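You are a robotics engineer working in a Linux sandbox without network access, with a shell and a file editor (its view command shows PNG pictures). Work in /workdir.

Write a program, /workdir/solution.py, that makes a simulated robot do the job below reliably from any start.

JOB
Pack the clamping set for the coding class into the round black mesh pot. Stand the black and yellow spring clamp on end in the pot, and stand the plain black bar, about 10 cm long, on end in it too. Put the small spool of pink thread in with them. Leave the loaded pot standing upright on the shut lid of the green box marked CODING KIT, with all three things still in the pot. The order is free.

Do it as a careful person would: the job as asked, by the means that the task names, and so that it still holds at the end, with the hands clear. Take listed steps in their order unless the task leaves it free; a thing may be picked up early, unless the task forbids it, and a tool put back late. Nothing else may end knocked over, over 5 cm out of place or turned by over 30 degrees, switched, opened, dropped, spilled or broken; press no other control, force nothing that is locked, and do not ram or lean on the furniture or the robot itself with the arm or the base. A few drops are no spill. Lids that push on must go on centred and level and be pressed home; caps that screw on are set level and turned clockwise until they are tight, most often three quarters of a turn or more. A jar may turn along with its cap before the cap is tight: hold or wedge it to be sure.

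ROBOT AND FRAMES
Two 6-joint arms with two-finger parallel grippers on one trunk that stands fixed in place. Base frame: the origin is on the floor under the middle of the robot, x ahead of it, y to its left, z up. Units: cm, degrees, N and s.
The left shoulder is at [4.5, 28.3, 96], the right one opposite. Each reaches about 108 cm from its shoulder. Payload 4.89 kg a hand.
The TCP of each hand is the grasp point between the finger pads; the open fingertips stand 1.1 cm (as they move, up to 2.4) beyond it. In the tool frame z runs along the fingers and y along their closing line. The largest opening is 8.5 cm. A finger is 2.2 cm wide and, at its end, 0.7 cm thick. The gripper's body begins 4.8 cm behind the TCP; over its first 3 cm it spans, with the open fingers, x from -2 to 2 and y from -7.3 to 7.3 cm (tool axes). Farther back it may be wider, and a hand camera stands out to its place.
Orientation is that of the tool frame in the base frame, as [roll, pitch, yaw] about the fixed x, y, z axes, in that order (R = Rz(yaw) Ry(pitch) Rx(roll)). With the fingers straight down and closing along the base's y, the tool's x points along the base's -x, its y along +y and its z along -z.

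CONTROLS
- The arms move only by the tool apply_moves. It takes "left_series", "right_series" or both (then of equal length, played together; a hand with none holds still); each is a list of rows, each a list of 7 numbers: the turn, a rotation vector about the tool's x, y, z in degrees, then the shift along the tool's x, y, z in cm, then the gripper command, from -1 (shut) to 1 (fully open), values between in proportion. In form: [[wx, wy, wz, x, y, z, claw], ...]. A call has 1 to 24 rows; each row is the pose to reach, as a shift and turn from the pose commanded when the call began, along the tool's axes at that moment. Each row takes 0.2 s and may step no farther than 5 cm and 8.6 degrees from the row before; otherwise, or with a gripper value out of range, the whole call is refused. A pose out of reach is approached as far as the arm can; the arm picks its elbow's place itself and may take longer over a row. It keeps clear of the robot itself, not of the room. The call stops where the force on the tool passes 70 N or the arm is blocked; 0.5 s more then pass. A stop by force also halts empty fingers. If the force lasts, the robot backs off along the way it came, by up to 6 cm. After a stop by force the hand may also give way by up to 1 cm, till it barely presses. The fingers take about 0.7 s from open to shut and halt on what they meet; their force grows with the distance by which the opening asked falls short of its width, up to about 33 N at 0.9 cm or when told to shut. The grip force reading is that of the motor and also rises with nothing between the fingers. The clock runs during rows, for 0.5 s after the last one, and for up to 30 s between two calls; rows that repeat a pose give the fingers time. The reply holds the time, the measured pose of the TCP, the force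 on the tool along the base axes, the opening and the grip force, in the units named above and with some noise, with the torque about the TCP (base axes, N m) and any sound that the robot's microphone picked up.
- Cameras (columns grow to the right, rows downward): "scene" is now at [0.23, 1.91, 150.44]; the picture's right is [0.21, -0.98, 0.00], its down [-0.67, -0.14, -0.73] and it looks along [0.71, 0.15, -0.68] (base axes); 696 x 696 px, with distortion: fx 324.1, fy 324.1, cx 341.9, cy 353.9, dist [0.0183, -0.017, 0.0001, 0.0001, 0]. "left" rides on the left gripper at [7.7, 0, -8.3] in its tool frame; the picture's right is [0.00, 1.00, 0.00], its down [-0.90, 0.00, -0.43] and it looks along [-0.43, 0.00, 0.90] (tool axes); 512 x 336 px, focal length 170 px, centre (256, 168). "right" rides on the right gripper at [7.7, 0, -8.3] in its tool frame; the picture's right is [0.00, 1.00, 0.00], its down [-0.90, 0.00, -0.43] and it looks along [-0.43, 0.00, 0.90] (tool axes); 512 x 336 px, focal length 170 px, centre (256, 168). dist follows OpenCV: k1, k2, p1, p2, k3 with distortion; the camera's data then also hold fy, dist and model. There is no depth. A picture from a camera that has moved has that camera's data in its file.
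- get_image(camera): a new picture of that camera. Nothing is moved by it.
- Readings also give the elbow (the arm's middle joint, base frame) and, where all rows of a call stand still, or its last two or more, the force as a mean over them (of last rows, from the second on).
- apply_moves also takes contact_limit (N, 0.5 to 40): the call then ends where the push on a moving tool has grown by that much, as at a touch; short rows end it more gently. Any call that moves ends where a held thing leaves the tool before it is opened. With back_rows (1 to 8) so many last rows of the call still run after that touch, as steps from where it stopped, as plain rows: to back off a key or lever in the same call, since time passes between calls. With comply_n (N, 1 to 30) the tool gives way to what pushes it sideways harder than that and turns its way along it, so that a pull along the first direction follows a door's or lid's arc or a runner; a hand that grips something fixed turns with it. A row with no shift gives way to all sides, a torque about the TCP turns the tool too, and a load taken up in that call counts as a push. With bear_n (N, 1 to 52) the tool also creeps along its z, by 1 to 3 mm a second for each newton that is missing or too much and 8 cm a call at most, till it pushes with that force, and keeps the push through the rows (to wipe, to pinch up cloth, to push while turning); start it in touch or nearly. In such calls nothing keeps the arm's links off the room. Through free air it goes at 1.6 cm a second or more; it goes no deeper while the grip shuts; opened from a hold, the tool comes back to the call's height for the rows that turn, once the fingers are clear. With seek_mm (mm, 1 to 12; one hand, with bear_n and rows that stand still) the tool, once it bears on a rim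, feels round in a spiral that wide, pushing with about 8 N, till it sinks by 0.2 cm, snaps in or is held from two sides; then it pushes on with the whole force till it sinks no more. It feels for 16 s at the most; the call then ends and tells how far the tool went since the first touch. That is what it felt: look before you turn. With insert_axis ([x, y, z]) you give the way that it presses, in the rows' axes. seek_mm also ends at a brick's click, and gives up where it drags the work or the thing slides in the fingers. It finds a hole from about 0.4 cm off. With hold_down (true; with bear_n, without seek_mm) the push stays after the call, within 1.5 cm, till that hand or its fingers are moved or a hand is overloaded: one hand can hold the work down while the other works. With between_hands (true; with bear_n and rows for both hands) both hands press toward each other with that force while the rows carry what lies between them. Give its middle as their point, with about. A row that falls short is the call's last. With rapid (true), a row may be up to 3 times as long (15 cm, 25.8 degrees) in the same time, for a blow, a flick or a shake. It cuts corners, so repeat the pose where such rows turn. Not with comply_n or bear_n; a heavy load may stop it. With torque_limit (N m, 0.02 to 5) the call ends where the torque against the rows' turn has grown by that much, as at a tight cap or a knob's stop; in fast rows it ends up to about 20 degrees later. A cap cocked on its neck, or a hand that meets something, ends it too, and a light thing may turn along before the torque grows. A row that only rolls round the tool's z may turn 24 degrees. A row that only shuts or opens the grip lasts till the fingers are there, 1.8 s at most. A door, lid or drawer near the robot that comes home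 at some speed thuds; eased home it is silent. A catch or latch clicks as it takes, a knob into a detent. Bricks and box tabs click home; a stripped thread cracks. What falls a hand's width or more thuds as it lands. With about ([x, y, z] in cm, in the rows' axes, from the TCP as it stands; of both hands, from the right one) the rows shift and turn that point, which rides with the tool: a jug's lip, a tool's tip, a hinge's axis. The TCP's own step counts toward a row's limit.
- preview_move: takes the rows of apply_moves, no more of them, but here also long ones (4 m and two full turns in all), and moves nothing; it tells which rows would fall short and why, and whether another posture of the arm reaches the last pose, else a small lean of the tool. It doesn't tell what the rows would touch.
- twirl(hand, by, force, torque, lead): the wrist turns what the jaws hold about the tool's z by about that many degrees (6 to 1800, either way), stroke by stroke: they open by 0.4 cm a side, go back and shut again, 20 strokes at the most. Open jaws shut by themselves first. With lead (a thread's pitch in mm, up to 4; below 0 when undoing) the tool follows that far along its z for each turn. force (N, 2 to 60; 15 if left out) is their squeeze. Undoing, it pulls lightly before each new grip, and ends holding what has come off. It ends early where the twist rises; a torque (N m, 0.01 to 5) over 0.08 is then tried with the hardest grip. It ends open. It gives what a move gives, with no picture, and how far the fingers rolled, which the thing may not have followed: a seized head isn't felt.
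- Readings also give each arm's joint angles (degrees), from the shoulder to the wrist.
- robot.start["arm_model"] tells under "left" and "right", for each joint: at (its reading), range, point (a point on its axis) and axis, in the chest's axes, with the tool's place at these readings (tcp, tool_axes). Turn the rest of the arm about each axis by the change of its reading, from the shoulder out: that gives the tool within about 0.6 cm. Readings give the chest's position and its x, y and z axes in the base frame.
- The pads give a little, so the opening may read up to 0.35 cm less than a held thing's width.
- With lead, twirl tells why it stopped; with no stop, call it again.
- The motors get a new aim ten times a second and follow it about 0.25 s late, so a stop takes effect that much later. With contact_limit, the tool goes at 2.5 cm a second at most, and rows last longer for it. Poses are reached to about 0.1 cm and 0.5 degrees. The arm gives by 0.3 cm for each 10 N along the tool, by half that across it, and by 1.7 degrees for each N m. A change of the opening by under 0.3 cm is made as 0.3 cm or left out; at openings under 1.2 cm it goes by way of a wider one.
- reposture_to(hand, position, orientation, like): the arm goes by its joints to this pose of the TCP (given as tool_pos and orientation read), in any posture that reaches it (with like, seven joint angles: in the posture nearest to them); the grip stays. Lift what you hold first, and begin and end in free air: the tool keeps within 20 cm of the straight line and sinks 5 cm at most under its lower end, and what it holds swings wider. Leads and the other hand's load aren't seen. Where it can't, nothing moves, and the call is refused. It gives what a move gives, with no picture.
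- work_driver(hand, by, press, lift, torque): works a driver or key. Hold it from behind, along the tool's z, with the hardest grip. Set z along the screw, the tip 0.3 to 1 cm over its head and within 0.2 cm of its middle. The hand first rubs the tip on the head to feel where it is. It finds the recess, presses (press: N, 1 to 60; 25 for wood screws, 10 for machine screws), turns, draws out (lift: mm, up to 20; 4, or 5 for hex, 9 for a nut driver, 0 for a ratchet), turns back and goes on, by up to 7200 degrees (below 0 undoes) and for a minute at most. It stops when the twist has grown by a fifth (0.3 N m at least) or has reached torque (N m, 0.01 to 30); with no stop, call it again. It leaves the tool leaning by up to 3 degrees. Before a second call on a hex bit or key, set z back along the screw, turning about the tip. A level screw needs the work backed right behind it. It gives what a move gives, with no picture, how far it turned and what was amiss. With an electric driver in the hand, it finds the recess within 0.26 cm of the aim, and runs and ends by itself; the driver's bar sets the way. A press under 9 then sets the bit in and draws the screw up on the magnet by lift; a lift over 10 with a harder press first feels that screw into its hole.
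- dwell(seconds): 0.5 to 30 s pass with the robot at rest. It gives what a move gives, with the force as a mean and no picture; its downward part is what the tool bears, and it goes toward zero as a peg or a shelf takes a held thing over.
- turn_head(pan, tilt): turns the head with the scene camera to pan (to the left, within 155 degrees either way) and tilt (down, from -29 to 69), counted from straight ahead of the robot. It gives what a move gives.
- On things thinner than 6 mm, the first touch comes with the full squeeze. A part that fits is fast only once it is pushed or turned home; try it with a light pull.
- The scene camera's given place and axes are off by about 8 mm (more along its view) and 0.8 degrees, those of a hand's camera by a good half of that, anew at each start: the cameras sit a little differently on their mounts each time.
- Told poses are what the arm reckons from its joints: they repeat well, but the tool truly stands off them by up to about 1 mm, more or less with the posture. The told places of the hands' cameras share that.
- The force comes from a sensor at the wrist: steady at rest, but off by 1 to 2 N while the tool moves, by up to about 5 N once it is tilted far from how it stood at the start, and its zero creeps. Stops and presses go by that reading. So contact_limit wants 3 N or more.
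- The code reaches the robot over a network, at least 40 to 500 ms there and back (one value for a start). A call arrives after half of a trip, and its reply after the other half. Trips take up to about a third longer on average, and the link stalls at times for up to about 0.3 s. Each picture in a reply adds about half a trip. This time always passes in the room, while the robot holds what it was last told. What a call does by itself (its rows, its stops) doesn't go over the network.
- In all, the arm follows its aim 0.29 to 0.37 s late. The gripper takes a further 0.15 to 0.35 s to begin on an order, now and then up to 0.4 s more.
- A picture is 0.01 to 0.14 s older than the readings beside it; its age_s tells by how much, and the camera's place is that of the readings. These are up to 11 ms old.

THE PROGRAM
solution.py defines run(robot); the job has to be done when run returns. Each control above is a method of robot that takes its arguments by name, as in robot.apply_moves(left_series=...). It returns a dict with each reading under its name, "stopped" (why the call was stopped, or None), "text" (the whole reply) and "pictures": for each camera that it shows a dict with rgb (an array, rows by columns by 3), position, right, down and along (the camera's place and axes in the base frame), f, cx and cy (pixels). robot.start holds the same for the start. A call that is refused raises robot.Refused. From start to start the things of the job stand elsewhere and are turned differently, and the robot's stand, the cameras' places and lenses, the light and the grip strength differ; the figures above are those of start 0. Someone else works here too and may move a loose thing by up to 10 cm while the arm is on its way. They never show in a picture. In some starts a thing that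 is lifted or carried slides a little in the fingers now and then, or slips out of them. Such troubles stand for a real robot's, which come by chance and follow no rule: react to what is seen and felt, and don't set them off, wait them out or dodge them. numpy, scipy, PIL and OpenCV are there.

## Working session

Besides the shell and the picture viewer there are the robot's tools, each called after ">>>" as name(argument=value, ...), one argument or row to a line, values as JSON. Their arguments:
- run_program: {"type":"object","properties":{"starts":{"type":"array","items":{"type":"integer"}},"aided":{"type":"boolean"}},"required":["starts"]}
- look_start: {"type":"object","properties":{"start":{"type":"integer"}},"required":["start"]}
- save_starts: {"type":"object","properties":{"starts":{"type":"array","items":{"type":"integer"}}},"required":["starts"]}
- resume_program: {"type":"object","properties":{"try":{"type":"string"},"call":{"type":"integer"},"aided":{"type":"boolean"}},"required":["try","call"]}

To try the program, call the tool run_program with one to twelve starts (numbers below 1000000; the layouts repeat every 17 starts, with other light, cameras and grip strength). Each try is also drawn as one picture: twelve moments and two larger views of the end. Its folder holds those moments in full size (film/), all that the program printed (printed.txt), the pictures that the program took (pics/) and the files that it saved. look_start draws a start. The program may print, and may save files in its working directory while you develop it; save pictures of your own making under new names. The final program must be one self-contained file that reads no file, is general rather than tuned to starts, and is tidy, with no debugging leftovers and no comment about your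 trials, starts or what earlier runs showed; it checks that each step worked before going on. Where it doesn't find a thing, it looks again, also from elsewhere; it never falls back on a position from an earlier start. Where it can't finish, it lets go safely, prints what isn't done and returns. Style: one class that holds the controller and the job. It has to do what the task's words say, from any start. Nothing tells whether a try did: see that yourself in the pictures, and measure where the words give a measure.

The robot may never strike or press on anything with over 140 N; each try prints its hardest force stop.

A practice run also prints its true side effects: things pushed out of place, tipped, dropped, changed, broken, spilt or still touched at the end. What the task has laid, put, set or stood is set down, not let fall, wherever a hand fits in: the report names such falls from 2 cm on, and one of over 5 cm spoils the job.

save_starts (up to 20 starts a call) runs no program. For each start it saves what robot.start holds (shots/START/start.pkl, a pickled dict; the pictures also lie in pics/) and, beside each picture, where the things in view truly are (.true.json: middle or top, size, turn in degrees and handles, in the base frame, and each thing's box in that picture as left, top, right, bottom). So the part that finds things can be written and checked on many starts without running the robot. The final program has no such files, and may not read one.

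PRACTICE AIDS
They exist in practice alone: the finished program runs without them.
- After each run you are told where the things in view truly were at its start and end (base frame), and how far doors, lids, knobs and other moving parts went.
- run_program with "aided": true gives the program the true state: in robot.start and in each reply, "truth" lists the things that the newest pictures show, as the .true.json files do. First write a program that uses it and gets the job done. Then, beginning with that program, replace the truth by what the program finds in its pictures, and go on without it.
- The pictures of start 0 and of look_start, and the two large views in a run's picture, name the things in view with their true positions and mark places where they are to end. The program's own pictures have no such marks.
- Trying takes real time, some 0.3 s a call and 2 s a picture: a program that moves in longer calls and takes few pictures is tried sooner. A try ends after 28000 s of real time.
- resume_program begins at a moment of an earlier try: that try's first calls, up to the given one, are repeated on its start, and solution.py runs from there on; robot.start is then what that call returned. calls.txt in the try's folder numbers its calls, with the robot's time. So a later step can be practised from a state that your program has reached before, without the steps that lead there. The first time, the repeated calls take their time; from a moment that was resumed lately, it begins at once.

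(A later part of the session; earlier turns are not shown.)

```bash
cd /workdir && ls && cat build.sh && wc -l src/*.py && cat src/a_head.py src/b_arm.py
```

```text
base.py
build.sh
clamp_p.pkl
cs.sh
dbg.py
ds.py
e1.py
ed.py
exp1.py
exp2.py
exp3.py
exp4.py
exp5.py
fallback1.py
k1.txt
k2.txt
o_bar.py
o_clamp.py
o_pot.py
o_sb.py
pics
runs
sb.sh
shots
solution.py
src
src_old1
src_v1
src_v2
st1.py
start0
t_b.py
t_c.py
t_cal.py
t_cal2.py
t_col.py
t_f.py
t_g.py
t_h.py
t_i.py
t_k.py
t_l.py
t_m.py
t_m2.py
t_m3.py
t_p.py
t_p2.py
t_plan.py
t_pr.py
t_r.py
t_ro.py
t_ro2.py
t_s.py
t_sl.py
t_tp.py
t_vis.py
t_w.py
tools.py
tr.sh
v
vf.py
vlog.py
#!/bin/bash
# build.sh [dbg [drop-list]]
cd /workdir
if [ -z "$1" ]; then cat src/[a-z]_*.py > solution.py
else cat src/[a-y]_*.py dbg.py > solution.py; [ -n "$2" ] && sed -i "s/^DROP = \[\]/DROP = [$2]/" solution.py; fi
python3 -c "import ast;ast.parse(open('solution.py').read())"; wc -l solution.py
  237 src/a_head.py
  171 src/b_arm.py
  231 src/d_vision.py
  172 src/e_find.py
  121 src/f_plan.py
  351 src/g_job.py
    4 src/z_tail.py
 1287 total
"""Pack a spool, a bar and a spring clamp into a mesh pot, and stand the pot on the kit box.

Lengths are in cm and angles in degrees. Poses are 4 x 4 matrices in the base frame.
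Each thing's own frame has its origin at its foot and its z up along it as it stands; a hand
that stands it somewhere comes from its -x side. A thing that lies has that side up.
"""
import itertools

import cv2
import numpy as np
from scipy import ndimage
from scipy.spatial.distance import cdist
from scipy.spatial.transform import Rotation

SIDE = {'left': 1, 'right': -1}
UP = np.array([0., 0., 1.])
PATIENCE = 25    # setbacks before the job is given up

# The arms, and their grippers.
SHOULDER, UPPER_ARM, FOREARM, WRIST_OUT, WRIST_ASIDE, HAND = (6, 42, 96), 42.5, 39.2, 10., 13.4, 24.2
JOINT_RANGES = np.array([(-165, 165), (-90, 108), (12, 158), (-60, 265), (12, 165), (-170, 170)])
OPEN = 8.5
FINGERTIP = 2.4           # beyond the TCP, with the jaws on a slim thing
REACH_IN = 4.             # so far the fingertips get into the pot with the spool between them
LIFT = 14.
AMPLE, TIGHT = 3., 0.8    # room round an arm

# The bench, and its map in cells of 1 cm.
BENCH = 81.5
MAP_CORNER, MAP_SHAPE = np.array([10., -70.]), (110, 170)
WORK_MIDDLE, WORK_SPAN = (62, 15), (20, 50)    # the part of it where the things are looked for first
FLAT = 5.                                      # what is lower than this is passed over, not round

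# The things.
ORDER = ('spool', 'bar', 'clamp')
POT_RADIUS, POT_HEIGHT, POT_BORE, POT_FLOOR = 4.0, 9.8, 3.7, 0.4
LENGTH = {'spool': 4.3, 'bar': 10.0, 'clamp': 15.2, 'pot': POT_HEIGHT}
HALF_DEPTH = {'spool': 1.4, 'bar': 0.9, 'clamp': 1.2, 'pot': POT_RADIUS}
WIDTH = {'spool': 2.75, 'bar': 1.6, 'clamp': 1.5, 'pot': 7.8}       # between the jaws
SPREAD = {'spool': 5.0, 'bar': 4.0, 'clamp': 4.2, 'pot': OPEN}      # the opening on the way to a grip
APPROACH = {'spool': 4., 'bar': 4.5, 'clamp': 4.5, 'pot': 8.}       # the last, straight part of that way
SLACK = {'spool': 0.45, 'bar': 0.8, 'clamp': 1.7, 'pot': 0.7}       # how much the jaws open to let go
RETREAT = {'spool': (6, 0), 'bar': (3, 2), 'clamp': (4, 2), 'pot': (10, 0)}    # then back, and up

# Where to try in turn if a foot lands on something: out toward the wall, and aside from the spool.
NUDGES = {'bar': ((0, 0), (0, 0.6), (0.3, 0), (-0.3, 1.2), (-1, 1.8), (0, -0.6)),
          'clamp': ((0, 0), (0.5, 0), (0.3, 0.7), (0, 1.3), (-0.5, 0.5), (0.3, -0.7))}


def frame(position=(0, 0, 0), **turns):
    """A pose at position, turned about its own axes in the order given."""
    pose = np.eye(4)
    for axis, angle in turns.items():
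        i, j = {'x': (1, 2), 'y': (2, 0), 'z': (0, 1)}[axis]
        turn = np.eye(4)
        turn[i, i] = turn[j, j] = np.cos(np.radians(angle))
        turn[j, i] = np.sin(np.radians(angle))
        turn[i, j] = -turn[j, i]
        pose = pose @ turn
    pose[:3, 3] = position
    return pose


def tool(position, heading=0., tilt=0.):
    """The fingers point down, swung toward heading by tilt, with the camera behind them."""
    return frame(position, z=heading, y=180 - tilt)


def shifted(pose, offset):
    return frame(offset) @ pose


def placed(pose, points):
    """Points, or spheres with their radius in a fourth column, taken out of the frame pose."""
    points = np.array(points, float)
    points[..., :3] = points[..., :3] @ pose[:3, :3].T + pose[:3, 3]
    return points


def apart(first, second):
    """The distance and the angle between two poses."""
    cosine = (np.sum(first[:3, :3] * second[:3, :3]) - 1) / 2
    return np.linalg.norm(first[:3, 3] - second[:3, 3]), np.degrees(np.arccos(np.clip(cosine, -1, 1)))


def gap(first, second):
    """The least distance between two sets of spheres."""
    return np.min(cdist(first[:, :3], second[:, :3]) - first[:, 3:] - second[:, 3])


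def toward(heading):
    return np.array([np.cos(np.radians(heading)), np.sin(np.radians(heading)), 0.])


def bearing(vector):
    return np.degrees(np.arctan2(vector[1], vector[0]))


def ring(radius, *heights, count=32):
    return np.array([radius * toward(a) + z * UP for z in heights for a in np.arange(count) * 360 / count])


def lattice(*axes):
    return np.array(list(itertools.product(*axes)), float)


def map_points(cell):
    xs, ys = np.meshgrid(*(c + np.arange(0, n, cell) for c, n in zip(MAP_CORNER, MAP_SHAPE)), indexing='ij')
    return np.dstack([xs, ys, np.full_like(xs, BENCH)])


def map_distance(places, cell=1.):
    """How far each cell of the map lies from the nearest of these places."""
    points = map_points(cell)[..., :2]
    return cdist(points.reshape(-1, 2), np.array(places)[:, :2]).min(1).reshape(points.shape[:2])


def mirrored(*spheres):
    return np.vstack([spheres, np.multiply(spheres, [1, -1, 1, 1])])


def sleeve(side, faces):
    """The yellow sleeve on one of the clamp's handles, by its narrow faces toward -x, or toward both sides."""
    sections = ((10.77, 0.95, 3.1, 4.05), (14.85, 1., 3.35, 4.42), (14.9, 0.5, 3.77, 4.5), (15.4, 0.35, 3.72, 4.27))
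    return np.vstack([lattice(np.multiply(faces, half), (side * inner, side * outer), [z])
                      for z, half, inner, outer in sections])


def pad(side, thickness, root):
    """As much of a pad of the open gripper as lies before root, with its rounded tip."""
    sections = ((root, 1.1), (0.65, 1.1), (0.87, 1.04), (1.04, 0.87), (1.1, 0.65))
    faces = side * OPEN / 2, side * (OPEN / 2 + thickness)
    return np.vstack([lattice((-half, half), faces, [z]) for z, half in sections])


def low_grip(name, height, tilt, handle=0, roll=0):
    """The tool in a thing's frame, with the fingertips just clear of the bench while the thing lies."""
    depth = HALF_DEPTH[name] - 0.25 - 1.1 * abs(np.cos(np.radians(tilt)))
    return frame([depth, 3.55 * handle, height], x=-15 * handle, y=180 - tilt) @ frame([0, 0, -FINGERTIP], z=roll)


def standing(place, yaw=0.):
    return frame([*place[:2], BENCH], z=yaw)


def lying(name, place, yaw):
    """The pose of a thing that lies on the bench with its top end toward yaw."""
    return frame([*place[:2], BENCH + HALF_DEPTH[name]], z=yaw, y=90) @ frame([0, 0, -LENGTH[name] / 2])


def upright(pose):
    return pose[2, 2] > 0.7


def middle(name, pose):
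    return placed(pose, [0, 0, LENGTH[name] / 2])


# The convex parts by whose outlines a thing is measured, each with the tone that marks it.
# On their sides the spool counts as rolled, and the pot as toppled.
OUTLINES = {
    'spool': [('pink', ring(1.27, 0.4, 3.9)), ('light', ring(1.34, 4.3)), ('dark', ring(0.23, 4.3, count=12))],
    'rolled': [('pink', lattice([-1.1], (-1.1, 1.1), (0.6, 3.7))), ('pink', ring(1.27, 1.8, 2.5))],
    'bar': [('black', lattice((-0.86, 0.86), (-0.76, 0.76), (0.04, top))) for top in (9.96, 0.5)],
    'clamp': [('yellow', part) for part in (lattice((-0.85, 0.85), (-0.7, 0.7), (0, 2)), sleeve(1, [-1]), sleeve(-1, [-1]))],
    'handles': [('yellow', sleeve(side, (-1, 1))) for side in (1, -1)],
    'pot': [('black', part) for part in (ring(POT_RADIUS, 9.3, 9.75), ring(3.93, 0.05, 1.1), ring(3.93, 0.05, 9.6))],
    'pads': [('dark', pad(side, *part)) for side in (1, -1) for part in ((0.75, 0.2), (0.1, -2.65))],
}
OUTLINES['toppled'] = OUTLINES['pot']

# The share of each of these outlines that has to be found for a thing to count as seen.
LEAST_FOUND = {'spool': 0, 'rolled': (0.8, 0), 'bar': (0.55, 0.15), 'clamp': 0.3, 'handles': 0.3,
               'pot': (0.1, 0.3, 0.35), 'toppled': (0.15, 0.35, 0.55)}

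# Spheres (x, y, z, radius) that fill each thing, and the robot's trunk and the rigid part of a hand.
BODIES = {
    'spool': lattice([0], [0], (1.4, 2.9), [1.7]),
    'bar': lattice([0], [0], (1, 3, 5, 7, 9), [1.2]),
    'clamp': mirrored(*[(0, y, z, 1.3) for y, z in ((0, 1), (0.9, 3.5), (1.3, 6), (1.9, 9), (3.2, 12), (3.7, 14.3))]),
    'pot': np.c_[ring(2.9, 1.2, 4, 6.5, 8.8, count=10), np.full(40, 1.2)],
    'trunk': np.vstack([lattice([0], [0], range(70, 151, 10), [13]), lattice([5], (-42, -28, 28, 42), [96], [8])]),
    'hand': np.array([(0, 5, -7, 2.1), (0, -5, -7, 2.1), (8.3, 0, -9.8, 2.1), (5, 0, -11, 2), (-4.3, 0, -10.5, 2.2),
                      (0, 0, -9, 3.9), (0, 0, -12.5, 3.9), (0, 0, -16, 4), (0, 0, -20, 4.4), (0, 0, -25, 5)]),
}

# The tool in each thing's frame, the best ways first: to stand the thing in its place,
GRIPS = {
    'spool': [tool([-0.4, 0, 3.5], 0, 16) @ frame([0, 0, -FINGERTIP])],
    'bar': [low_grip('bar', height, tilt) for height, tilt in ((8.2, 46), (8.4, 54), (8.7, 62))],
    'clamp': [low_grip('clamp', 12.2, tilt, handle) for tilt in (55, 48, 63, 71) for handle in (1, -1)],
    'pot': [tool([0.2, 0, 7.7], 0, 58)],
}

# and just to move it to a better place on the bench, a spool that lies included.
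OTHER_GRIPS = {
    'spool': [low_grip('spool', 2.8, tilt) for tilt in (48, 40)],
    'bar': [low_grip('bar', height, tilt, 0, roll) for height in (5, 8) for tilt in (90, 65) for roll in (0, 180)],
    'clamp': [low_grip('clamp', 12.2, tilt, handle, roll)
              for tilt in (85, 65, 110, 130) for roll in (0, 180) for handle in (1, -1)],
    'pot': [tool([0.2, 0, height], 0, tilt) @ frame(z=roll)
            for height, tilt in ((7.7, 58), (6.5, 52)) for roll in (0, 180)],
}


class Setback(Exception):
    """A step did not work out and has to be tried anew."""


class PotPacker:

    def __init__(self, robot):
        self.robot = robot
        self.state = robot.start
        self.aim = {hand: self.measured(hand) for hand in SIDE}
        self.opening = dict.fromkeys(SIDE, OPEN)
        self.mount_error = {hand: np.zeros(3) for hand in SIDE}
        self.white_gain = {hand: np.ones(3, np.float32) for hand in SIDE}
        self.room = None          # for each cell over the bench, its distance from all that stays there
        self.bare = None          # for each cell of the bench, how far round it the bench is bare
        self.first_views = []     # the bench as it was when these were mapped
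        self.lid = None           # the middle of the kit box's lid
        self.things = {}          # the pose in which each thing last rested
        self.doubted = {name: [] for name in LENGTH}    # places where a close look found nothing
        self.barred = {name: [] for name in ORDER}      # slots, in the pot's frame, that a thing did not get into
        self.lost = []            # what has to be looked for
        self.packed = []          # what is in the pot
        self.inspected = False    # whether the pot has been looked into since it last changed
        self.fumbles = 0          # grips that have failed since the last good one
        self.fell_at_pot = False  # whether the last thing that fell did so over the pot, or with it
        self.pot_fell = False     # whether the pot has not been seen since it slipped
        self.setbacks = 0
        self.hand = 'left'        # the hand at work
        self.load = None          # the name of what it holds
        self.hold = None          # the pose of that in the tool's frame
        self.width = None         # the opening of the jaws on it
        self.stopgap = False      # whether that is to go back on the bench

    # ------------------------------------------------------------------ the arms

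    @staticmethod
    def joints(hand, pose):
        """The arm's six angles for a pose of the tool, or None if that is out of easy reach."""
        side, along = SIDE[hand], pose[:3, 2]
        wrist = pose[:3, 3] - HAND * along - np.multiply(SHOULDER, [1, side, 1])
        if np.hypot(*wrist[:2]) < 1.5 * WRIST_ASIDE:
            return None
        pan = np.arctan2(wrist[1], wrist[0]) + np.arcsin(side * WRIST_ASIDE / np.hypot(*wrist[:2]))
        out, aside = np.array([np.cos(pan), np.sin(pan), 0]), np.array([-np.sin(pan), np.cos(pan), 0])
        dip = np.arctan2(-along @ out, -along[2])
        link = np.cos(dip) * out - np.sin(dip) * UP
        x, z = (wrist - WRIST_OUT * link) @ out, (wrist - WRIST_OUT * link)[2]
        cosine = (x * x + z * z - UPPER_ARM ** 2 - FOREARM ** 2) / (2 * UPPER_ARM * FOREARM)
        if abs(cosine) > 1:
            return None
        elbow = np.arccos(cosine)
        lift = np.arctan2(x, z) - np.arctan2(FOREARM * np.sin(elbow), UPPER_ARM + FOREARM * cosine)
        roll = -side * np.arctan2(link @ pose[:3, 1], -link @ pose[:3, 0])
        swing = np.pi / 2 + side * np.arcsin(np.clip(along @ aside, -1, 1))
        angles = np.degrees([-side * pan, lift, elbow, lift + elbow - dip, swing, roll])
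        return angles if ((angles > JOINT_RANGES[:, 0]) & (angles < JOINT_RANGES[:, 1])).all() else None

    @staticmethod
    def links(hand, angles):
        """The pose of the tool at these angles, and spheres that fill the forearm and the wrist."""
        side = SIDE[hand]
        elbow = frame(np.multiply(SHOULDER, [1, side, 1]), z=-side * angles[0], y=angles[1]) \
            @ frame([0, 0, UPPER_ARM], y=angles[2])
        wrist = elbow @ frame([0, 0, FOREARM], y=-angles[3])
        flange = wrist @ frame([WRIST_OUT, -WRIST_ASIDE * side, 0], x=side * (angles[4] - 90), y=180, z=-side * angles[5])
        forearm = placed(elbow, lattice([0], [0], FOREARM - np.arange(0, 31, 6), [5.5]))
        housings = placed(wrist, [(0, -7 * side, 0, 4.6), *[(x, -WRIST_ASIDE * side, 0, 4.6) for x in (-2, 4)]])
        return flange @ frame([0, 0, HAND]), np.vstack([forearm, housings])

    def body(self, hand, angles, opening):
        """Spheres that fill an arm, the fingertips' eight first."""
        pose, arm = self.links(hand, angles)
        half = opening / 2
        tips = mirrored(*lattice((-0.55, 0.55), [half + 0.4], (1.7 - half / 4, 0.3 - half / 4), [0.6]))
        fingers = mirrored((0, half + 0.9, -2.2, 1.4), (0, half / 2 + 2.8, -4.5, 1.9))
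        return np.vstack([placed(pose, np.vstack([tips, fingers, BODIES['hand']])), arm])

    def obstacles(self, hand, *but):
        """Spheres that fill the trunk, the other arm and the things of the job that are at rest."""
        other = self.other(hand)
        away = [part for name in (self.load, *self.lost, *but) for part in self.with_contents(name)]
        return np.vstack([BODIES['trunk'], self.body(other, self.joints(other, self.rest(other)), OPEN),
                          *[placed(pose, BODIES[name]) for name, pose in self.things.items() if name not in away]])

    def clearance(self, hand, pose, obstacles, opening=OPEN, load=None, cruising=False):
        """The least distance of the arm and its load from anything, with the tool at pose."""
        angles = self.joints(hand, pose)
        if angles is None:
            return -np.inf
        body = self.body(hand, angles, opening)
        floor = body[12:, 2] - body[12:, 3] - BENCH
        if load is not None:
            body = np.vstack([body, placed(pose, load)])
        if cruising:
            floor = body[:, 2] - body[:, 3] - BENCH - FLAT
        room = min(gap(body, obstacles), floor.min())
        return room if self.room is None else min(room, np.min(self.room_at(body[:, :3]) - body[:, 3]))

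    def room_at(self, points):
        cells = np.atleast_2d(points) - [*MAP_CORNER, BENCH]
        return ndimage.map_coordinates(self.room, cells.T, order=1, mode='nearest')

    @staticmethod
    def other(hand):
        return 'right' if hand == 'left' else 'left'

    @staticmethod
    def rest(hand):
        return tool([30, 52 * SIDE[hand], 122])

    def measured(self, hand):
        pose = frame(self.state[hand + '_tool_pos'])
        pose[:3, :3] = Rotation.from_euler('xyz', self.state[hand + '_orientation'], degrees=True).as_matrix()
        return pose

    # ------------------------------------------------------------------ motion

    def play(self, poses, **options):
        """Take the hand at work through poses. Returns whether it got there without a stop."""
        hand = self.hand
        claw = float(np.clip(2 * self.opening[hand] / OPEN - 1, -1, 1))
        for first in range(0, len(poses), 24):
            part = poses[first:first + 24]
            steps = np.linalg.inv(self.aim[hand]) @ np.array(part)
            turns = Rotation.from_matrix(steps[:, :3, :3]).as_rotvec(degrees=True)
            rows = np.c_[turns, steps[:, :3, 3], np.full(len(part), claw)]
            self.state = self.robot.apply_moves(**{hand + '_series': rows.tolist()}, **options)
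            self.aim[hand] = part[-1]
            if self.state['stopped'] or np.any(np.greater(apart(self.measured(hand), part[-1]), (0.6, 3))):
                self.aim[hand] = self.measured(hand)
                return False
        return True

    @staticmethod
    def straight(start, goal, step):
        """Poses on the straight way to goal, at most step apart."""
        distance, angle = apart(start, goal)
        turn = Rotation.from_matrix(start[:3, :3].T @ goal[:3, :3]).as_rotvec()
        count = int(max(distance / step, angle / min(7, 3 * step))) + 1
        poses = []
        for share in np.arange(1, count + 1) / count:
            poses.append(frame(start[:3, 3] + share * (goal - start)[:3, 3]))
            poses[-1][:3, :3] = start[:3, :3] @ Rotation.from_rotvec(share * turn).as_matrix()
        return poses

    def move(self, *goals, step=2.):
        """Go straight from goal to goal."""
        starts = (self.aim[self.hand], *goals)
        if not self.play([pose for start, goal in zip(starts, goals) for pose in self.straight(start, goal, step)]):
            raise Setback('a move was cut short')

    def feel(self, goal, step=0.5, force=4.):
        """Go toward goal till something is touched. Returns how far short of it that was."""
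        self.play(self.straight(self.aim[self.hand], goal, step), contact_limit=force)
        return apart(self.aim[self.hand], goal)[0]

    def jaws(self, opening):
        self.opening[self.hand] = opening
        self.play([self.aim[self.hand]])

    def carried(self):
        return placed(self.hold, BODIES[self.load]) if self.load else None

    def route(self, goal):
        """Poses that take the hand at work to goal, bowed up and back as far as is needed to keep clear."""
        hand = self.hand
        first, last = self.joints(hand, self.aim[hand]), self.joints(hand, goal)
        if first is None or last is None:
            raise Setback('a place is out of reach')
        obstacles, load = self.obstacles(hand), self.carried()
        halfway = self.links(hand, (first + last) / 2)[0]
        share = np.linspace(0, 1, 31)[:, None]
        ways = []
        for back, up in ((0, 0), (0, 5), (5, 5), (0, 12), (10, 10), (0, 20), (10, 20), (20, 10), (-8, 14), (15, 30)):
            via = self.joints(hand, shifted(halfway, [-back, 0, up]))
            if via is None:
                continue
            angles = first + share * (last - first) + 4 * share * (1 - share) * (via - (first + last) / 2)
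            poses = [self.links(hand, row)[0] for row in angles]
            room = [self.clearance(hand, pose, obstacles, self.opening[hand], load, True) for pose in poses]
            wanted = np.minimum(3, np.minimum(room[0] + 8 * share[:, 0], room[-1] + 8 * share[::-1, 0]))
            ways.append((np.min(room - wanted), min(room[1:]) - min(room[0], room[-1], 0.7), angles, poses))
            if ways[-1][0] > -0.2:
                break
        _, spare, angles, poses = max(ways, key=lambda way: way[0], default=(0, -1, None, None))
        if spare < -0.2:
            raise Setback('there is no free way')
        limits = (3, 6) if self.load else (4.2, 7.2)
        effort = np.cumsum([0] + [np.max(np.divide(apart(a, b), limits)) + 1e-6 for a, b in zip(poses, poses[1:])])
        marks = np.linspace(0, effort[-1], int(effort[-1]) + 2)[1:]
        return [self.links(hand, [np.interp(mark, effort, joint) for joint in angles.T])[0] for mark in marks]

    def travel(self, goal):
        if not self.play(self.route(goal)):
            raise Setback('a move was cut short')

    def use(self, hand):
        """Make this the hand at work, with the other one out of its way."""
        other = self.other(hand)
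        if apart(self.aim[other], self.rest(other))[0] > 1:
            self.hand = other
            self.travel(self.rest(other))
        self.hand = hand
```

```bash
cd /workdir && cat src/d_vision.py src/e_find.py
```

```text
    # ------------------------------------------------------------------ pictures

    def picture(self):
        return self.robot.get_image(camera=self.hand)['pictures'][self.hand]

    def look(self):
        return self.prepare(self.picture())

    def prepare(self, picture):
        """A picture of the hand at work, with the camera's place corrected and the tones sorted out."""
        axes = np.array([picture['right'], picture['down'], picture['along']])
        view = {'axes': axes, 'position': picture['position'] + self.mount_error[self.hand] @ axes,
                'f': picture['f'], 'centre': np.array([picture['cx'], picture['cy']]) - 0.5, 'rgb': picture['rgb']}
        rgb = cv2.GaussianBlur(picture['rgb'].astype(np.float32), (0, 0), 0.6) * self.white_gain[self.hand]
        red, green, blue = cv2.split(rgb)
        grey = (red + green + blue) / 3
        view['light'] = np.minimum(grey / np.float32(np.percentile(grey[:200], 85) + 1), 1.5)
        view['dark'] = 1 - np.minimum(view['light'], 1)
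        view['black'] = -0.5 * np.log(view['light'] + 0.06)
        view['colour'] = np.ptp(rgb, axis=2) / (grey + 20)
        view['green'] = green - np.maximum(1.08 * red, 0.95 * blue)
        view['yellow'] = np.clip((np.minimum(green, 3 * red - 2.2 * green) - blue) / (red + 20) * 4 - 0.7, 0, 1)
        view['pink'] = np.clip(np.minimum(red - green, 4 * (blue - green) + 0.15 * red) / (red + 10) * 3.5 - 0.25, 0, 1)
        return view

    @staticmethod
    def project(view, points):
        local = (points - view['position']) @ view['axes'].T
        return (view['centre'] + view['f'] * local[..., :2] / np.maximum(local[..., 2:], 0.1)).astype(np.float32)

    @staticmethod
    def sample(image, pixels):
        return cv2.remap(image, pixels.astype(np.float32), None, cv2.INTER_LINEAR, borderMode=cv2.BORDER_REPLICATE)

    @staticmethod
    def in_sight(pixels):
        """Whether these pixels lie in the picture and clear of the open gripper."""
        aside = np.abs(pixels[..., 0] - 255.5)
        lowest = np.interp(aside, [0, 40, 50, 90, 130, 256], [280, 280, 190, 190, 240, 265])
        return (aside < 255) & (pixels[..., 1] > 0) & (pixels[..., 1] < lowest)

    def outline(self, view, corners, spacing=3.):
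        """Points in space along the outline of a convex part, and their outward normals in the picture."""
        pixels = self.project(view, corners)
        hull = cv2.convexHull(pixels, returnPoints=False)[:, 0]
        sides = np.roll(pixels[hull], -1, 0) - pixels[hull]
        lengths = np.linalg.norm(sides, axis=1) + 1e-6
        count = int(np.clip(lengths.sum() / spacing, 6, 70))
        along = np.interp((np.arange(count) + 0.5) / count * lengths.sum(),
                          np.r_[0, np.cumsum(lengths)], np.arange(len(hull) + 1))
        side, share = along.astype(int), (along % 1)[:, None]
        points = corners[hull[side]] * (1 - share) + corners[np.roll(hull, -1)[side]] * share
        return points, sides[side][:, ::-1] * [1, -1] / lengths[side, None]

    def contrast(self, view, tone, points, normals, reach):
        """By how much the tone is stronger just inside the outline than just outside it."""
        pixels = self.project(view, points)
        return self.sample(view[tone], pixels - reach * normals) - self.sample(view[tone], pixels + reach * normals)

    def fit(self, view, name, pose, pivot, spread):
        """Move a thing's pose till its outlines lie on the picture's edges.

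        The pose may shift and turn in the axes of pivot; spread tells how far that is to be expected
        (three shifts, three turns). Returns the pose, each part's share of outline that was found,
        and a merit by which to compare fits.
        """
        spread = np.array(spread, float)
        random = np.random.default_rng(0)
        held = np.linalg.inv(pivot) @ pose
        best, scatter = np.zeros(6), np.eye(6)

        def pivots(draws):
            moves = np.tile(np.eye(4), (len(draws), 1, 1))
            moves[:, :3, :3] = Rotation.from_rotvec(draws[:, 3:] * spread[3:], degrees=True).as_matrix()
            moves[:, :3, 3] = draws[:, :3] * spread[:3]
            return pivot @ moves

        def scores(draws, reach):
            now, tried = pivots(best[None])[0], pivots(draws)
            for tone, corners in OUTLINES[name]:
                points, normals = self.outline(view, placed(now @ held, corners))
                points = placed(np.linalg.inv(now), points) @ tried[:, :3, :3].transpose(0, 2, 1)
                yield self.contrast(view, tone, points + tried[:, None, :3, 3], normals, reach)

        for reach, count in ((4, 3000), (3, 1000), (2, 600), (2, 600), (1.5, 600), (1.5, 600), (1.2, 600), (1.2, 600)):
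            draws = best + random.standard_normal((count, 6)) @ scatter
            draws[0] = best
            merit = np.hstack(list(scores(draws, reach))).mean(1) - 0.002 * (draws ** 2).sum(1)
            elite = draws[np.argsort(-merit)[:25]]
            best = elite[0]
            scatter = 1.3 * np.linalg.cholesky((elite - best).T @ (elite - best) / 25 + 1e-5 * np.eye(6)).T
        parts = list(scores(best[None], 2))
        found = [float((part > 0.15).mean()) for part in parts]
        return pivots(best[None])[0] @ held, found, np.mean([part.mean() for part in parts]) - 0.002 * best @ best

    def best_fit(self, view, name, guesses, lead=0., least=0.):
        """The pose from the best of the fits to (pose, pivot, spread), or None if it finds too little.

        The first of the guesses stands unless another one beats it by lead.
        """
        fits = [self.fit(view, name, *guess) for guess in guesses]
        pose, found, merit = max(fits, key=lambda fit: fit[2] + lead * (fit is fits[0]))
        return pose if merit > 0.14 and np.all(found >= np.maximum(LEAST_FOUND[name], least)) else None

    def calibrate(self, pictures, pose):
        """Take the camera's colour cast from the bench, and its true place from the open fingertips.

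        The last of the pictures was taken with the tool at pose.
        """
        colours = []
        for picture in pictures:
            pixels = self.project(self.prepare(picture), lattice(range(54, 70), range(-26, 50), [BENCH]))
            colours.extend(self.sample(picture['rgb'], pixels[self.in_sight(pixels)][None])[0].astype(np.float32))
        grey = np.mean(colours, axis=1)
        bench = np.median(np.array(colours)[(grey > np.percentile(grey, 30)) & (grey < np.percentile(grey, 80))], axis=0)
        self.white_gain[self.hand] = bench.mean() / bench
        view = self.prepare(dict(pictures[-1], rgb=np.max([picture['rgb'] for picture in pictures], axis=0)))
        seen, found, _ = self.fit(view, 'pads', pose, pose, (0.5, 0.5, 0.5, 0, 0, 0))
        if np.mean(found) < 0.25:
            raise Setback('the fingertips are not to be seen')
        self.mount_error[self.hand] += view['axes'] @ (pose[:3, 3] - seen[:3, 3])

    # ------------------------------------------------------------------ the bench as a whole

    def plan_view(self, views, tone, height, rank=0.5):
        """The tone on a level plane, in half cells of the map; rank picks among what the views show there."""
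        points = map_points(0.5) + height * UP
        layers = []
        for view in views:
            pixels = self.project(view, points)
            layers.append(np.where(self.in_sight(pixels), self.sample(view[tone], pixels), np.inf))
        count = np.isfinite(layers).sum(0)
        chosen = np.take_along_axis(np.sort(layers, axis=0), np.rint((count - 1) * rank).astype(int)[None], 0)[0]
        return np.where(count > 0, chosen, 0).astype(np.float32)

    def match(self, name, views):
        """How well each half cell of the map would do as a thing's middle, and with which yaw."""
        planes = {}
        sides = 2 if self.room is None else 5    # what has fallen may lie against something dark

        def tone(kind, height, points, yaw=0):
            if (kind, height) not in planes:
                plane = self.plan_view(views, kind, height, 0.5 if kind == 'dark' else 0.7)
                planes[kind, height] = np.pad(plane, 24, mode='edge')
            plane = planes[kind, height]
            cells = np.rint(placed(frame(z=yaw), points)[:, :2] * 2).astype(int) + 24
            return sum(plane[i:i + plane.shape[0] - 48, j:j + plane.shape[1] - 48] for i, j in cells) / len(cells)

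        def black(height, inside, outside, yaw=0):
            """How much darker all parts inside are than the darker of the parts outside."""
            body = np.max([tone('light', height, part, yaw) for part in inside], axis=0)
            around = np.sort([tone('light', height, part, yaw) for part in outside], axis=0)[:sides].mean(0)
            return (around - body) / (around + 0.1) * np.clip(2.5 - 5 * body, 0, 1)

        def spool(_):
            around = ring(4.5, 0, count=16)
            return tone('pink', 1, ring(0.5, 0, count=4)) - 3 * tone('pink', 1, around) - 6 * tone('yellow', 1, around)

        def pot(_):
            if self.pot_fell or self.packed:    # it may lie, and show what is in it
                inner, outer = ([tone('dark', 3, part) for part in np.split(ring(radius, 0), 4)] for radius in (3, 8))
                return np.min(inner, axis=0) - np.median(outer, axis=0)
            return black(0.6, [ring(1.5, 0, count=8), *np.split(ring(3.2, 0, count=16), 4)], np.split(ring(5.2, 0), 4))

        def bar(yaw):
            inside = [lattice(xs, [0], [0]) for xs in ((-4, -3), (-1.5, 0, 1.5), (3, 4))]
            sides = [lattice(xs, [y], [0]) for xs in ((-4, -2.5, -1), (1, 2.5, 4)) for y in (-2, 2)]
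            return black(1.2, inside, sides + [lattice([x], (-0.5, 0.5), [0]) for x in (-6.2, 6.2)], yaw)

        def clamp(yaw):
            tips = [tone('yellow', 1.8, lattice(xs, [y], [0]), yaw) for xs, y in
                    (((-7, -6.2), 0), ((4.3, 5.4, 6.5), 4.05), ((4.3, 5.4, 6.5), -4.05))]
            arms = lattice((-3.5, -1.5, 0.5, 2), (-2.1, 2.1), [0])
            gap = lattice((4.5, 6, 7.5), (-1, 1), [0])
            shade = np.clip(6 * (tone('dark', 1.8, arms, yaw) - tone('dark', 1.8, gap, yaw)), 0, 1)
            return (np.min(tips, axis=0) - 2 * tone('yellow', 1.8, np.vstack([arms, gap]), yaw)) * shade

        score, yaws = {'spool': (spool, [0]), 'pot': (pot, [0]),
                       'bar': (bar, range(0, 180, 6)), 'clamp': (clamp, range(0, 360, 5))}[name]
        scores = np.array([score(yaw) for yaw in yaws])
        return np.maximum(scores.max(0), 0), np.take(yaws, scores.argmax(0))

    def search(self, name, views):
        """The likeliest pose of a thing on the bench. Clutter that was there before counts for little."""
        scores, yaws = self.match(name, views)
        scores *= scores == ndimage.maximum_filter(scores, 11)
        points = map_points(0.5)
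        if self.room is not None:
            clutter, solid = (np.kron(cells <= 0, np.ones((2, 2))) for cells in (self.bare, self.room[..., 12]))
            scores -= 0.8 * ndimage.maximum_filter(clutter * self.match(name, self.first_views)[0], 5)
            scores *= (1 - solid) * (1 - 0.3 * clutter)
            scores *= 0.6 + 0.4 * np.exp(-(map_distance([middle(name, self.things[name])], 0.5) / 20) ** 2)
        beyond = np.maximum(np.abs(points[..., :2] - WORK_MIDDLE) - WORK_SPAN, 0)
        scores *= np.exp(-np.sum(beyond ** 2, axis=2) / 300)
        for place in self.doubted[name]:
            scores[map_distance([place], 0.5) < 3] *= 0.6
        for other in set(self.things) - {name, self.load, *self.packed, *self.lost}:
            scores[map_distance(placed(self.things[other], BODIES[other]), 0.5) < 2] *= 0.3
        best = np.unravel_index(np.argmax(scores), scores.shape)
        return standing(points[best]) if name in ('spool', 'pot') else lying(name, points[best], yaws[best])

    def stereo_heights(self, views):
        """Heights over the bench, from a row of views that the camera took going sideways."""
        matcher = cv2.StereoSGBM_create(0, 96, 5, P1=200, P2=800, disp12MaxDiff=1, preFilterCap=31, uniquenessRatio=12,
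                                        speckleWindowSize=60, speckleRange=1, mode=cv2.STEREO_SGBM_MODE_HH)
        votes = np.zeros((*MAP_SHAPE, 50), int)
        for first, second in zip(views[1:], views):
            base = second['position'] - first['position']
            axes = Rotation.align_vectors([[1, 0, 0], [0, 0, 1]], [base, first['axes'][2]], [np.inf, 1])[0].as_matrix()
            lens = np.array([[first['f'], 0, first['centre'][0]], [0, first['f'], first['centre'][1]], [0, 0, 1]])
            pair = []
            for view in (first, second):
                image = (255 * (cv2.GaussianBlur(view['rgb'], (0, 0), 0.7) / 255) ** 0.6).astype(np.uint8)
                image = cv2.warpPerspective(image, lens @ axes @ view['axes'].T @ np.linalg.inv(lens), image.shape[1::-1])
                pair.append(cv2.copyMakeBorder(image, 0, 0, 96, 0, cv2.BORDER_REPLICATE))
            disparity = matcher.compute(*pair)[:, 96:] / 16
            rows, columns = np.nonzero(disparity > 12)
            shift = disparity[rows, columns]
            valid = self.in_sight(np.c_[columns, rows]) & self.in_sight(np.c_[columns - shift, rows])
            rays = np.c_[columns, rows, np.ones_like(rows)] @ np.linalg.inv(lens).T @ axes
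            points = first['position'] + rays * (first['f'] * np.linalg.norm(base) / shift)[:, None]
            cells = np.rint(points - [*MAP_CORNER, BENCH]).astype(int)
            dark, colour = first['dark'][rows, columns], first['colour'][rows, columns]
            shadow = (cells[:, 2] < 12) & (dark < 0.85) & (colour < np.where(dark > 0.55, 0.2, 0.13))
            valid &= ~shadow & ((dark > 0.3) | (colour > 0.13))    # the bare bench gives false matches
            hit = np.zeros(votes.shape, bool)
            hit[tuple(cells[valid & ((cells >= 0) & (cells < votes.shape)).all(1)].T)] = True
            votes += ndimage.maximum_filter(hit, (1, 1, 3))
        heights = ((votes >= 2) * (np.arange(50) - 0.5)).max(2)
        return ndimage.grey_opening(ndimage.grey_closing(heights, (2, 2)), (2, 2))

    def find_lid(self, views, heights):
        """The middle of the widest level, green top that stands on the bench."""
        heights = ndimage.grey_closing(heights, (5, 5))
        widest = np.zeros(MAP_SHAPE, bool)
        for level in range(int(FLAT), 45):
            top = ndimage.binary_opening(np.abs(heights - level) < 1.7, np.ones((12, 12)))
            if top.sum() > widest.sum() and np.mean(self.plan_view(views, 'green', level)[::2, ::2][top] > 0) > 0.4:
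                widest = top
        if not widest.any():
            raise Setback('the kit box is not to be seen')
        return map_points(1)[widest].mean(0) + np.median(heights[widest]) * UP

    def sweep(self):
        """Views from a row of places high over the bench; after a setback, from another row."""
        reach, height = ((49, 131), (54, 127), (45, 128))[self.setbacks % 3]
        views = []
        for y in range(62, -19, -10):
            pose = tool([reach, y * SIDE[self.hand], height], 0, 18)
            if self.joints(self.hand, pose) is not None:
                self.travel(pose)
                views.append(self.look())
        return views

    def survey(self):
        """Calibrate both hands' cameras, map the bench and find everything on it."""
        low = []
        for hand, ys in (('right', (10, -5, -20, -35)), ('left', (0, 15, 30, 45))):
            self.use(hand)
            self.jaws(OPEN)
            pictures = []
            for y in ys:
                self.travel(tool([43 + 3 * (self.setbacks % 3), y, 112]))
                pictures.append(self.picture())
            self.calibrate(pictures, self.measured(hand))
            low += [self.prepare(picture) for picture in pictures]
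        self.chart(low, self.sweep())

    def chart(self, low, high):
        """Make the map, from views that were taken low and high over the bench."""
        heights = self.stereo_heights(high)
        self.lid = self.find_lid(high, heights)
        for name in ('pot', 'clamp', 'spool', 'bar'):
            self.things[name] = self.search(name, low + high)
            near = map_distance(placed(self.things[name], BODIES[name])) < 3.7
            heights[near & (heights < (POT_HEIGHT + 4 if name == 'pot' else FLAT + 3))] = 0
        solid = (heights[..., None] >= np.arange(70)) & (heights[..., None] > FLAT)
        self.room = ndimage.distance_transform_edt(~solid) - 0.5
        plain = (self.plan_view(high, 'light', 0) > 0.4) & (self.plan_view(high, 'colour', 0) < 0.1)
        for name, pose in self.things.items():
            plain |= map_distance(placed(pose, BODIES[name]), 0.5) < 3
        self.bare = ndimage.distance_transform_edt(ndimage.binary_closing(plain))[::2, ::2] / 2
        self.first_views = high

    # ------------------------------------------------------------------ keeping track of the things

    def with_contents(self, name):
        return [name, *self.packed] if name == 'pot' else [name]

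    def note(self, name, pose):
        """Take note of a thing's new pose. What is in the pot goes along with it."""
        change = pose @ np.linalg.inv(self.things[name])
        for part in self.with_contents(name):
            self.things[part] = change @ self.things[part]

    def seek(self, name):
        """Look over the whole bench for a thing that is not where it was."""
        if name == 'bar' and self.fell_at_pot and len(self.doubted[name]) >= 2:
            self.packed.append(name)    # black on black, it does not show in the pot
            self.things[name] = self.things['pot']
        else:
            pose = self.search(name, self.sweep())
            if name == 'pot' and upright(self.things[name]):
                pose[:3, :3] = self.things[name][:3, :3]
            self.note(name, pose)
        self.lost.remove(name)
        if name not in ('pot', *self.packed):
            self.overlook(name)

    def miss(self, name):
        """A thing is not to be seen in its place. The pot is first looked for twice more near by."""
        self.doubted[name].append(middle(name, self.things[name]))
        if name != 'pot' or len(self.doubted[name]) % 3 == 0:
            self.lost.append(name)
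        raise Setback(f'the {name} is not where it was')

    @staticmethod
    def resting(name, pose, doubt):
        """The guess for a fit to a thing that rests within doubt of pose."""
        return pose, frame(middle(name, pose)), (doubt, doubt, 0, 0, 0, 0 if upright(pose) else 6 * doubt)

    def shade(self, view, tone, pose, points):
        return self.sample(view[tone], self.project(view, placed(pose, points))[None]).mean()

    def refine(self, view, name, doubt):
        """The pose of a thing that rests about where it is thought to, or None if the view denies that."""
        pose = self.things[name]
        place = middle(name, pose)
        on_end = pose if upright(pose) else standing(place)
        toppled = [pose] * (not upright(pose)) + [lying(name, place, yaw) for yaw in range(0, 360, 30)]

        def fitted(outline, poses, roaming=False):
            if roaming:
                roamed = [self.fit(view, outline, *self.resting(name, pose, 6))[0] for pose in poses]
                poses = poses[:1] + [pose for pose in roamed if self.room_at(middle(name, pose) + 8 * UP) > 3]
            return self.best_fit(view, outline, [self.resting(name, pose, doubt) for pose in poses], 0.05)

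        if name == 'spool':
            stood, rolled = fitted(name, [on_end]), fitted('rolled', toppled)
            if stood is None or self.shade(view, 'pink', stood, ring(0.9, LENGTH[name])) > 0.3:
                return rolled
            return stood if upright(pose) or rolled is None else rolled
        if name != 'pot':
            pose = fitted(name, [pose])
            face = lattice([-0.8], (-0.4, 0, 0.4), range(1, 10))
            return None if pose is None or name == 'bar' and self.shade(view, 'colour', pose, face) > 0.125 else pose
        pose = fitted('toppled', toppled, True) if self.pot_fell or self.doubted[name] or not upright(pose) else None
        if pose is None:
            return fitted(name, [on_end], True)
        floor, mouth = (self.shade(view, 'light', pose, ring(2.6, z)) for z in (0.4, 9.4))
        return pose if floor < mouth else pose @ frame([0, 0, POT_HEIGHT], x=180)

    def confirm(self, view, name, doubt):
        """Measure a thing where it is thought to be. It is a setback if it lies much farther off than doubt."""
        before, pose = self.things[name], self.refine(view, name, doubt)
        if pose is None:
            self.miss(name)
        self.note(name, pose)
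        if max(np.divide(apart(before, pose), (1, 8))) > 3 * doubt:
            raise Setback(f'the {name} is off its place')

    def glimpse_pot(self, view):
        """Measure the pot in a close view that shows only part of it. Returns whether it is there."""
        pose, _, merit = self.fit(view, 'pot', *self.resting('pot', self.things['pot'], 0.5))
        if merit > 0.08:
            self.note('pot', pose)
        return merit > 0.08

    def find_in_pot(self, view, name):
        """Measure the spool, or the clamp by its handles, in the pot. Returns whether it is there."""
        foot, before = shifted(self.things['pot'], POT_FLOOR * UP)[:3, 3], self.things[name]
        if name == 'spool':
            places = middle(name, before), foot, *(foot + ring(1.7, 0, count=8))
            poses = [standing(place) for place in places]
            poses += [lying(name, foot + side * toward(yaw + 90), yaw) for yaw in range(0, 180, 30) for side in (-1, 1)]
            pose = self.best_fit(view, name, [self.resting(name, shifted(pose, POT_FLOOR * UP), 0.6) for pose in poses])
        else:
            poses = [before] * (name in self.packed) + [frame(foot, z=yaw) for yaw in range(0, 180, 30)]
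            pose = self.best_fit(view, 'handles', [(pose, pose, (0.6, 0.6, 0.7, 6, 10, 12)) for pose in poses], 0.1)
        if pose is None or np.linalg.norm(middle(name, pose)[:2] - foot[:2]) > POT_BORE:
            return False
        self.things[name] = pose
        return True

    def overlook(self, name):
        """Measure a thing from above, past the load if there is one. Returns the view."""
        place = standing(middle(name, self.things[name]))
        aside = 0 if self.load is None else -9 if self.hold[1, 3] > 0 else 9
        headings = np.roll((0, -30, 30), len(self.doubted[name]))
        lowest = 31 if self.pot_fell or 'clamp' in self.packed + self.lost else 24
        poses = [place @ frame(z=heading) @ tool([ahead, aside, lowest + up], 0, 10)
                 for up in (0, 4, 9) for heading in headings for ahead in (3, 0)]
        if self.load is None and self.joints(self.hand, self.freest(poses)) is None:
            self.use(self.other(self.hand))
        pose = self.freest(poses)
        if self.joints(self.hand, pose) is None:
            self.miss(name)
        self.travel(pose)
        view = self.look()
        self.confirm(view, name, 0.8)
        self.doubted[name] = []
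        return view
```

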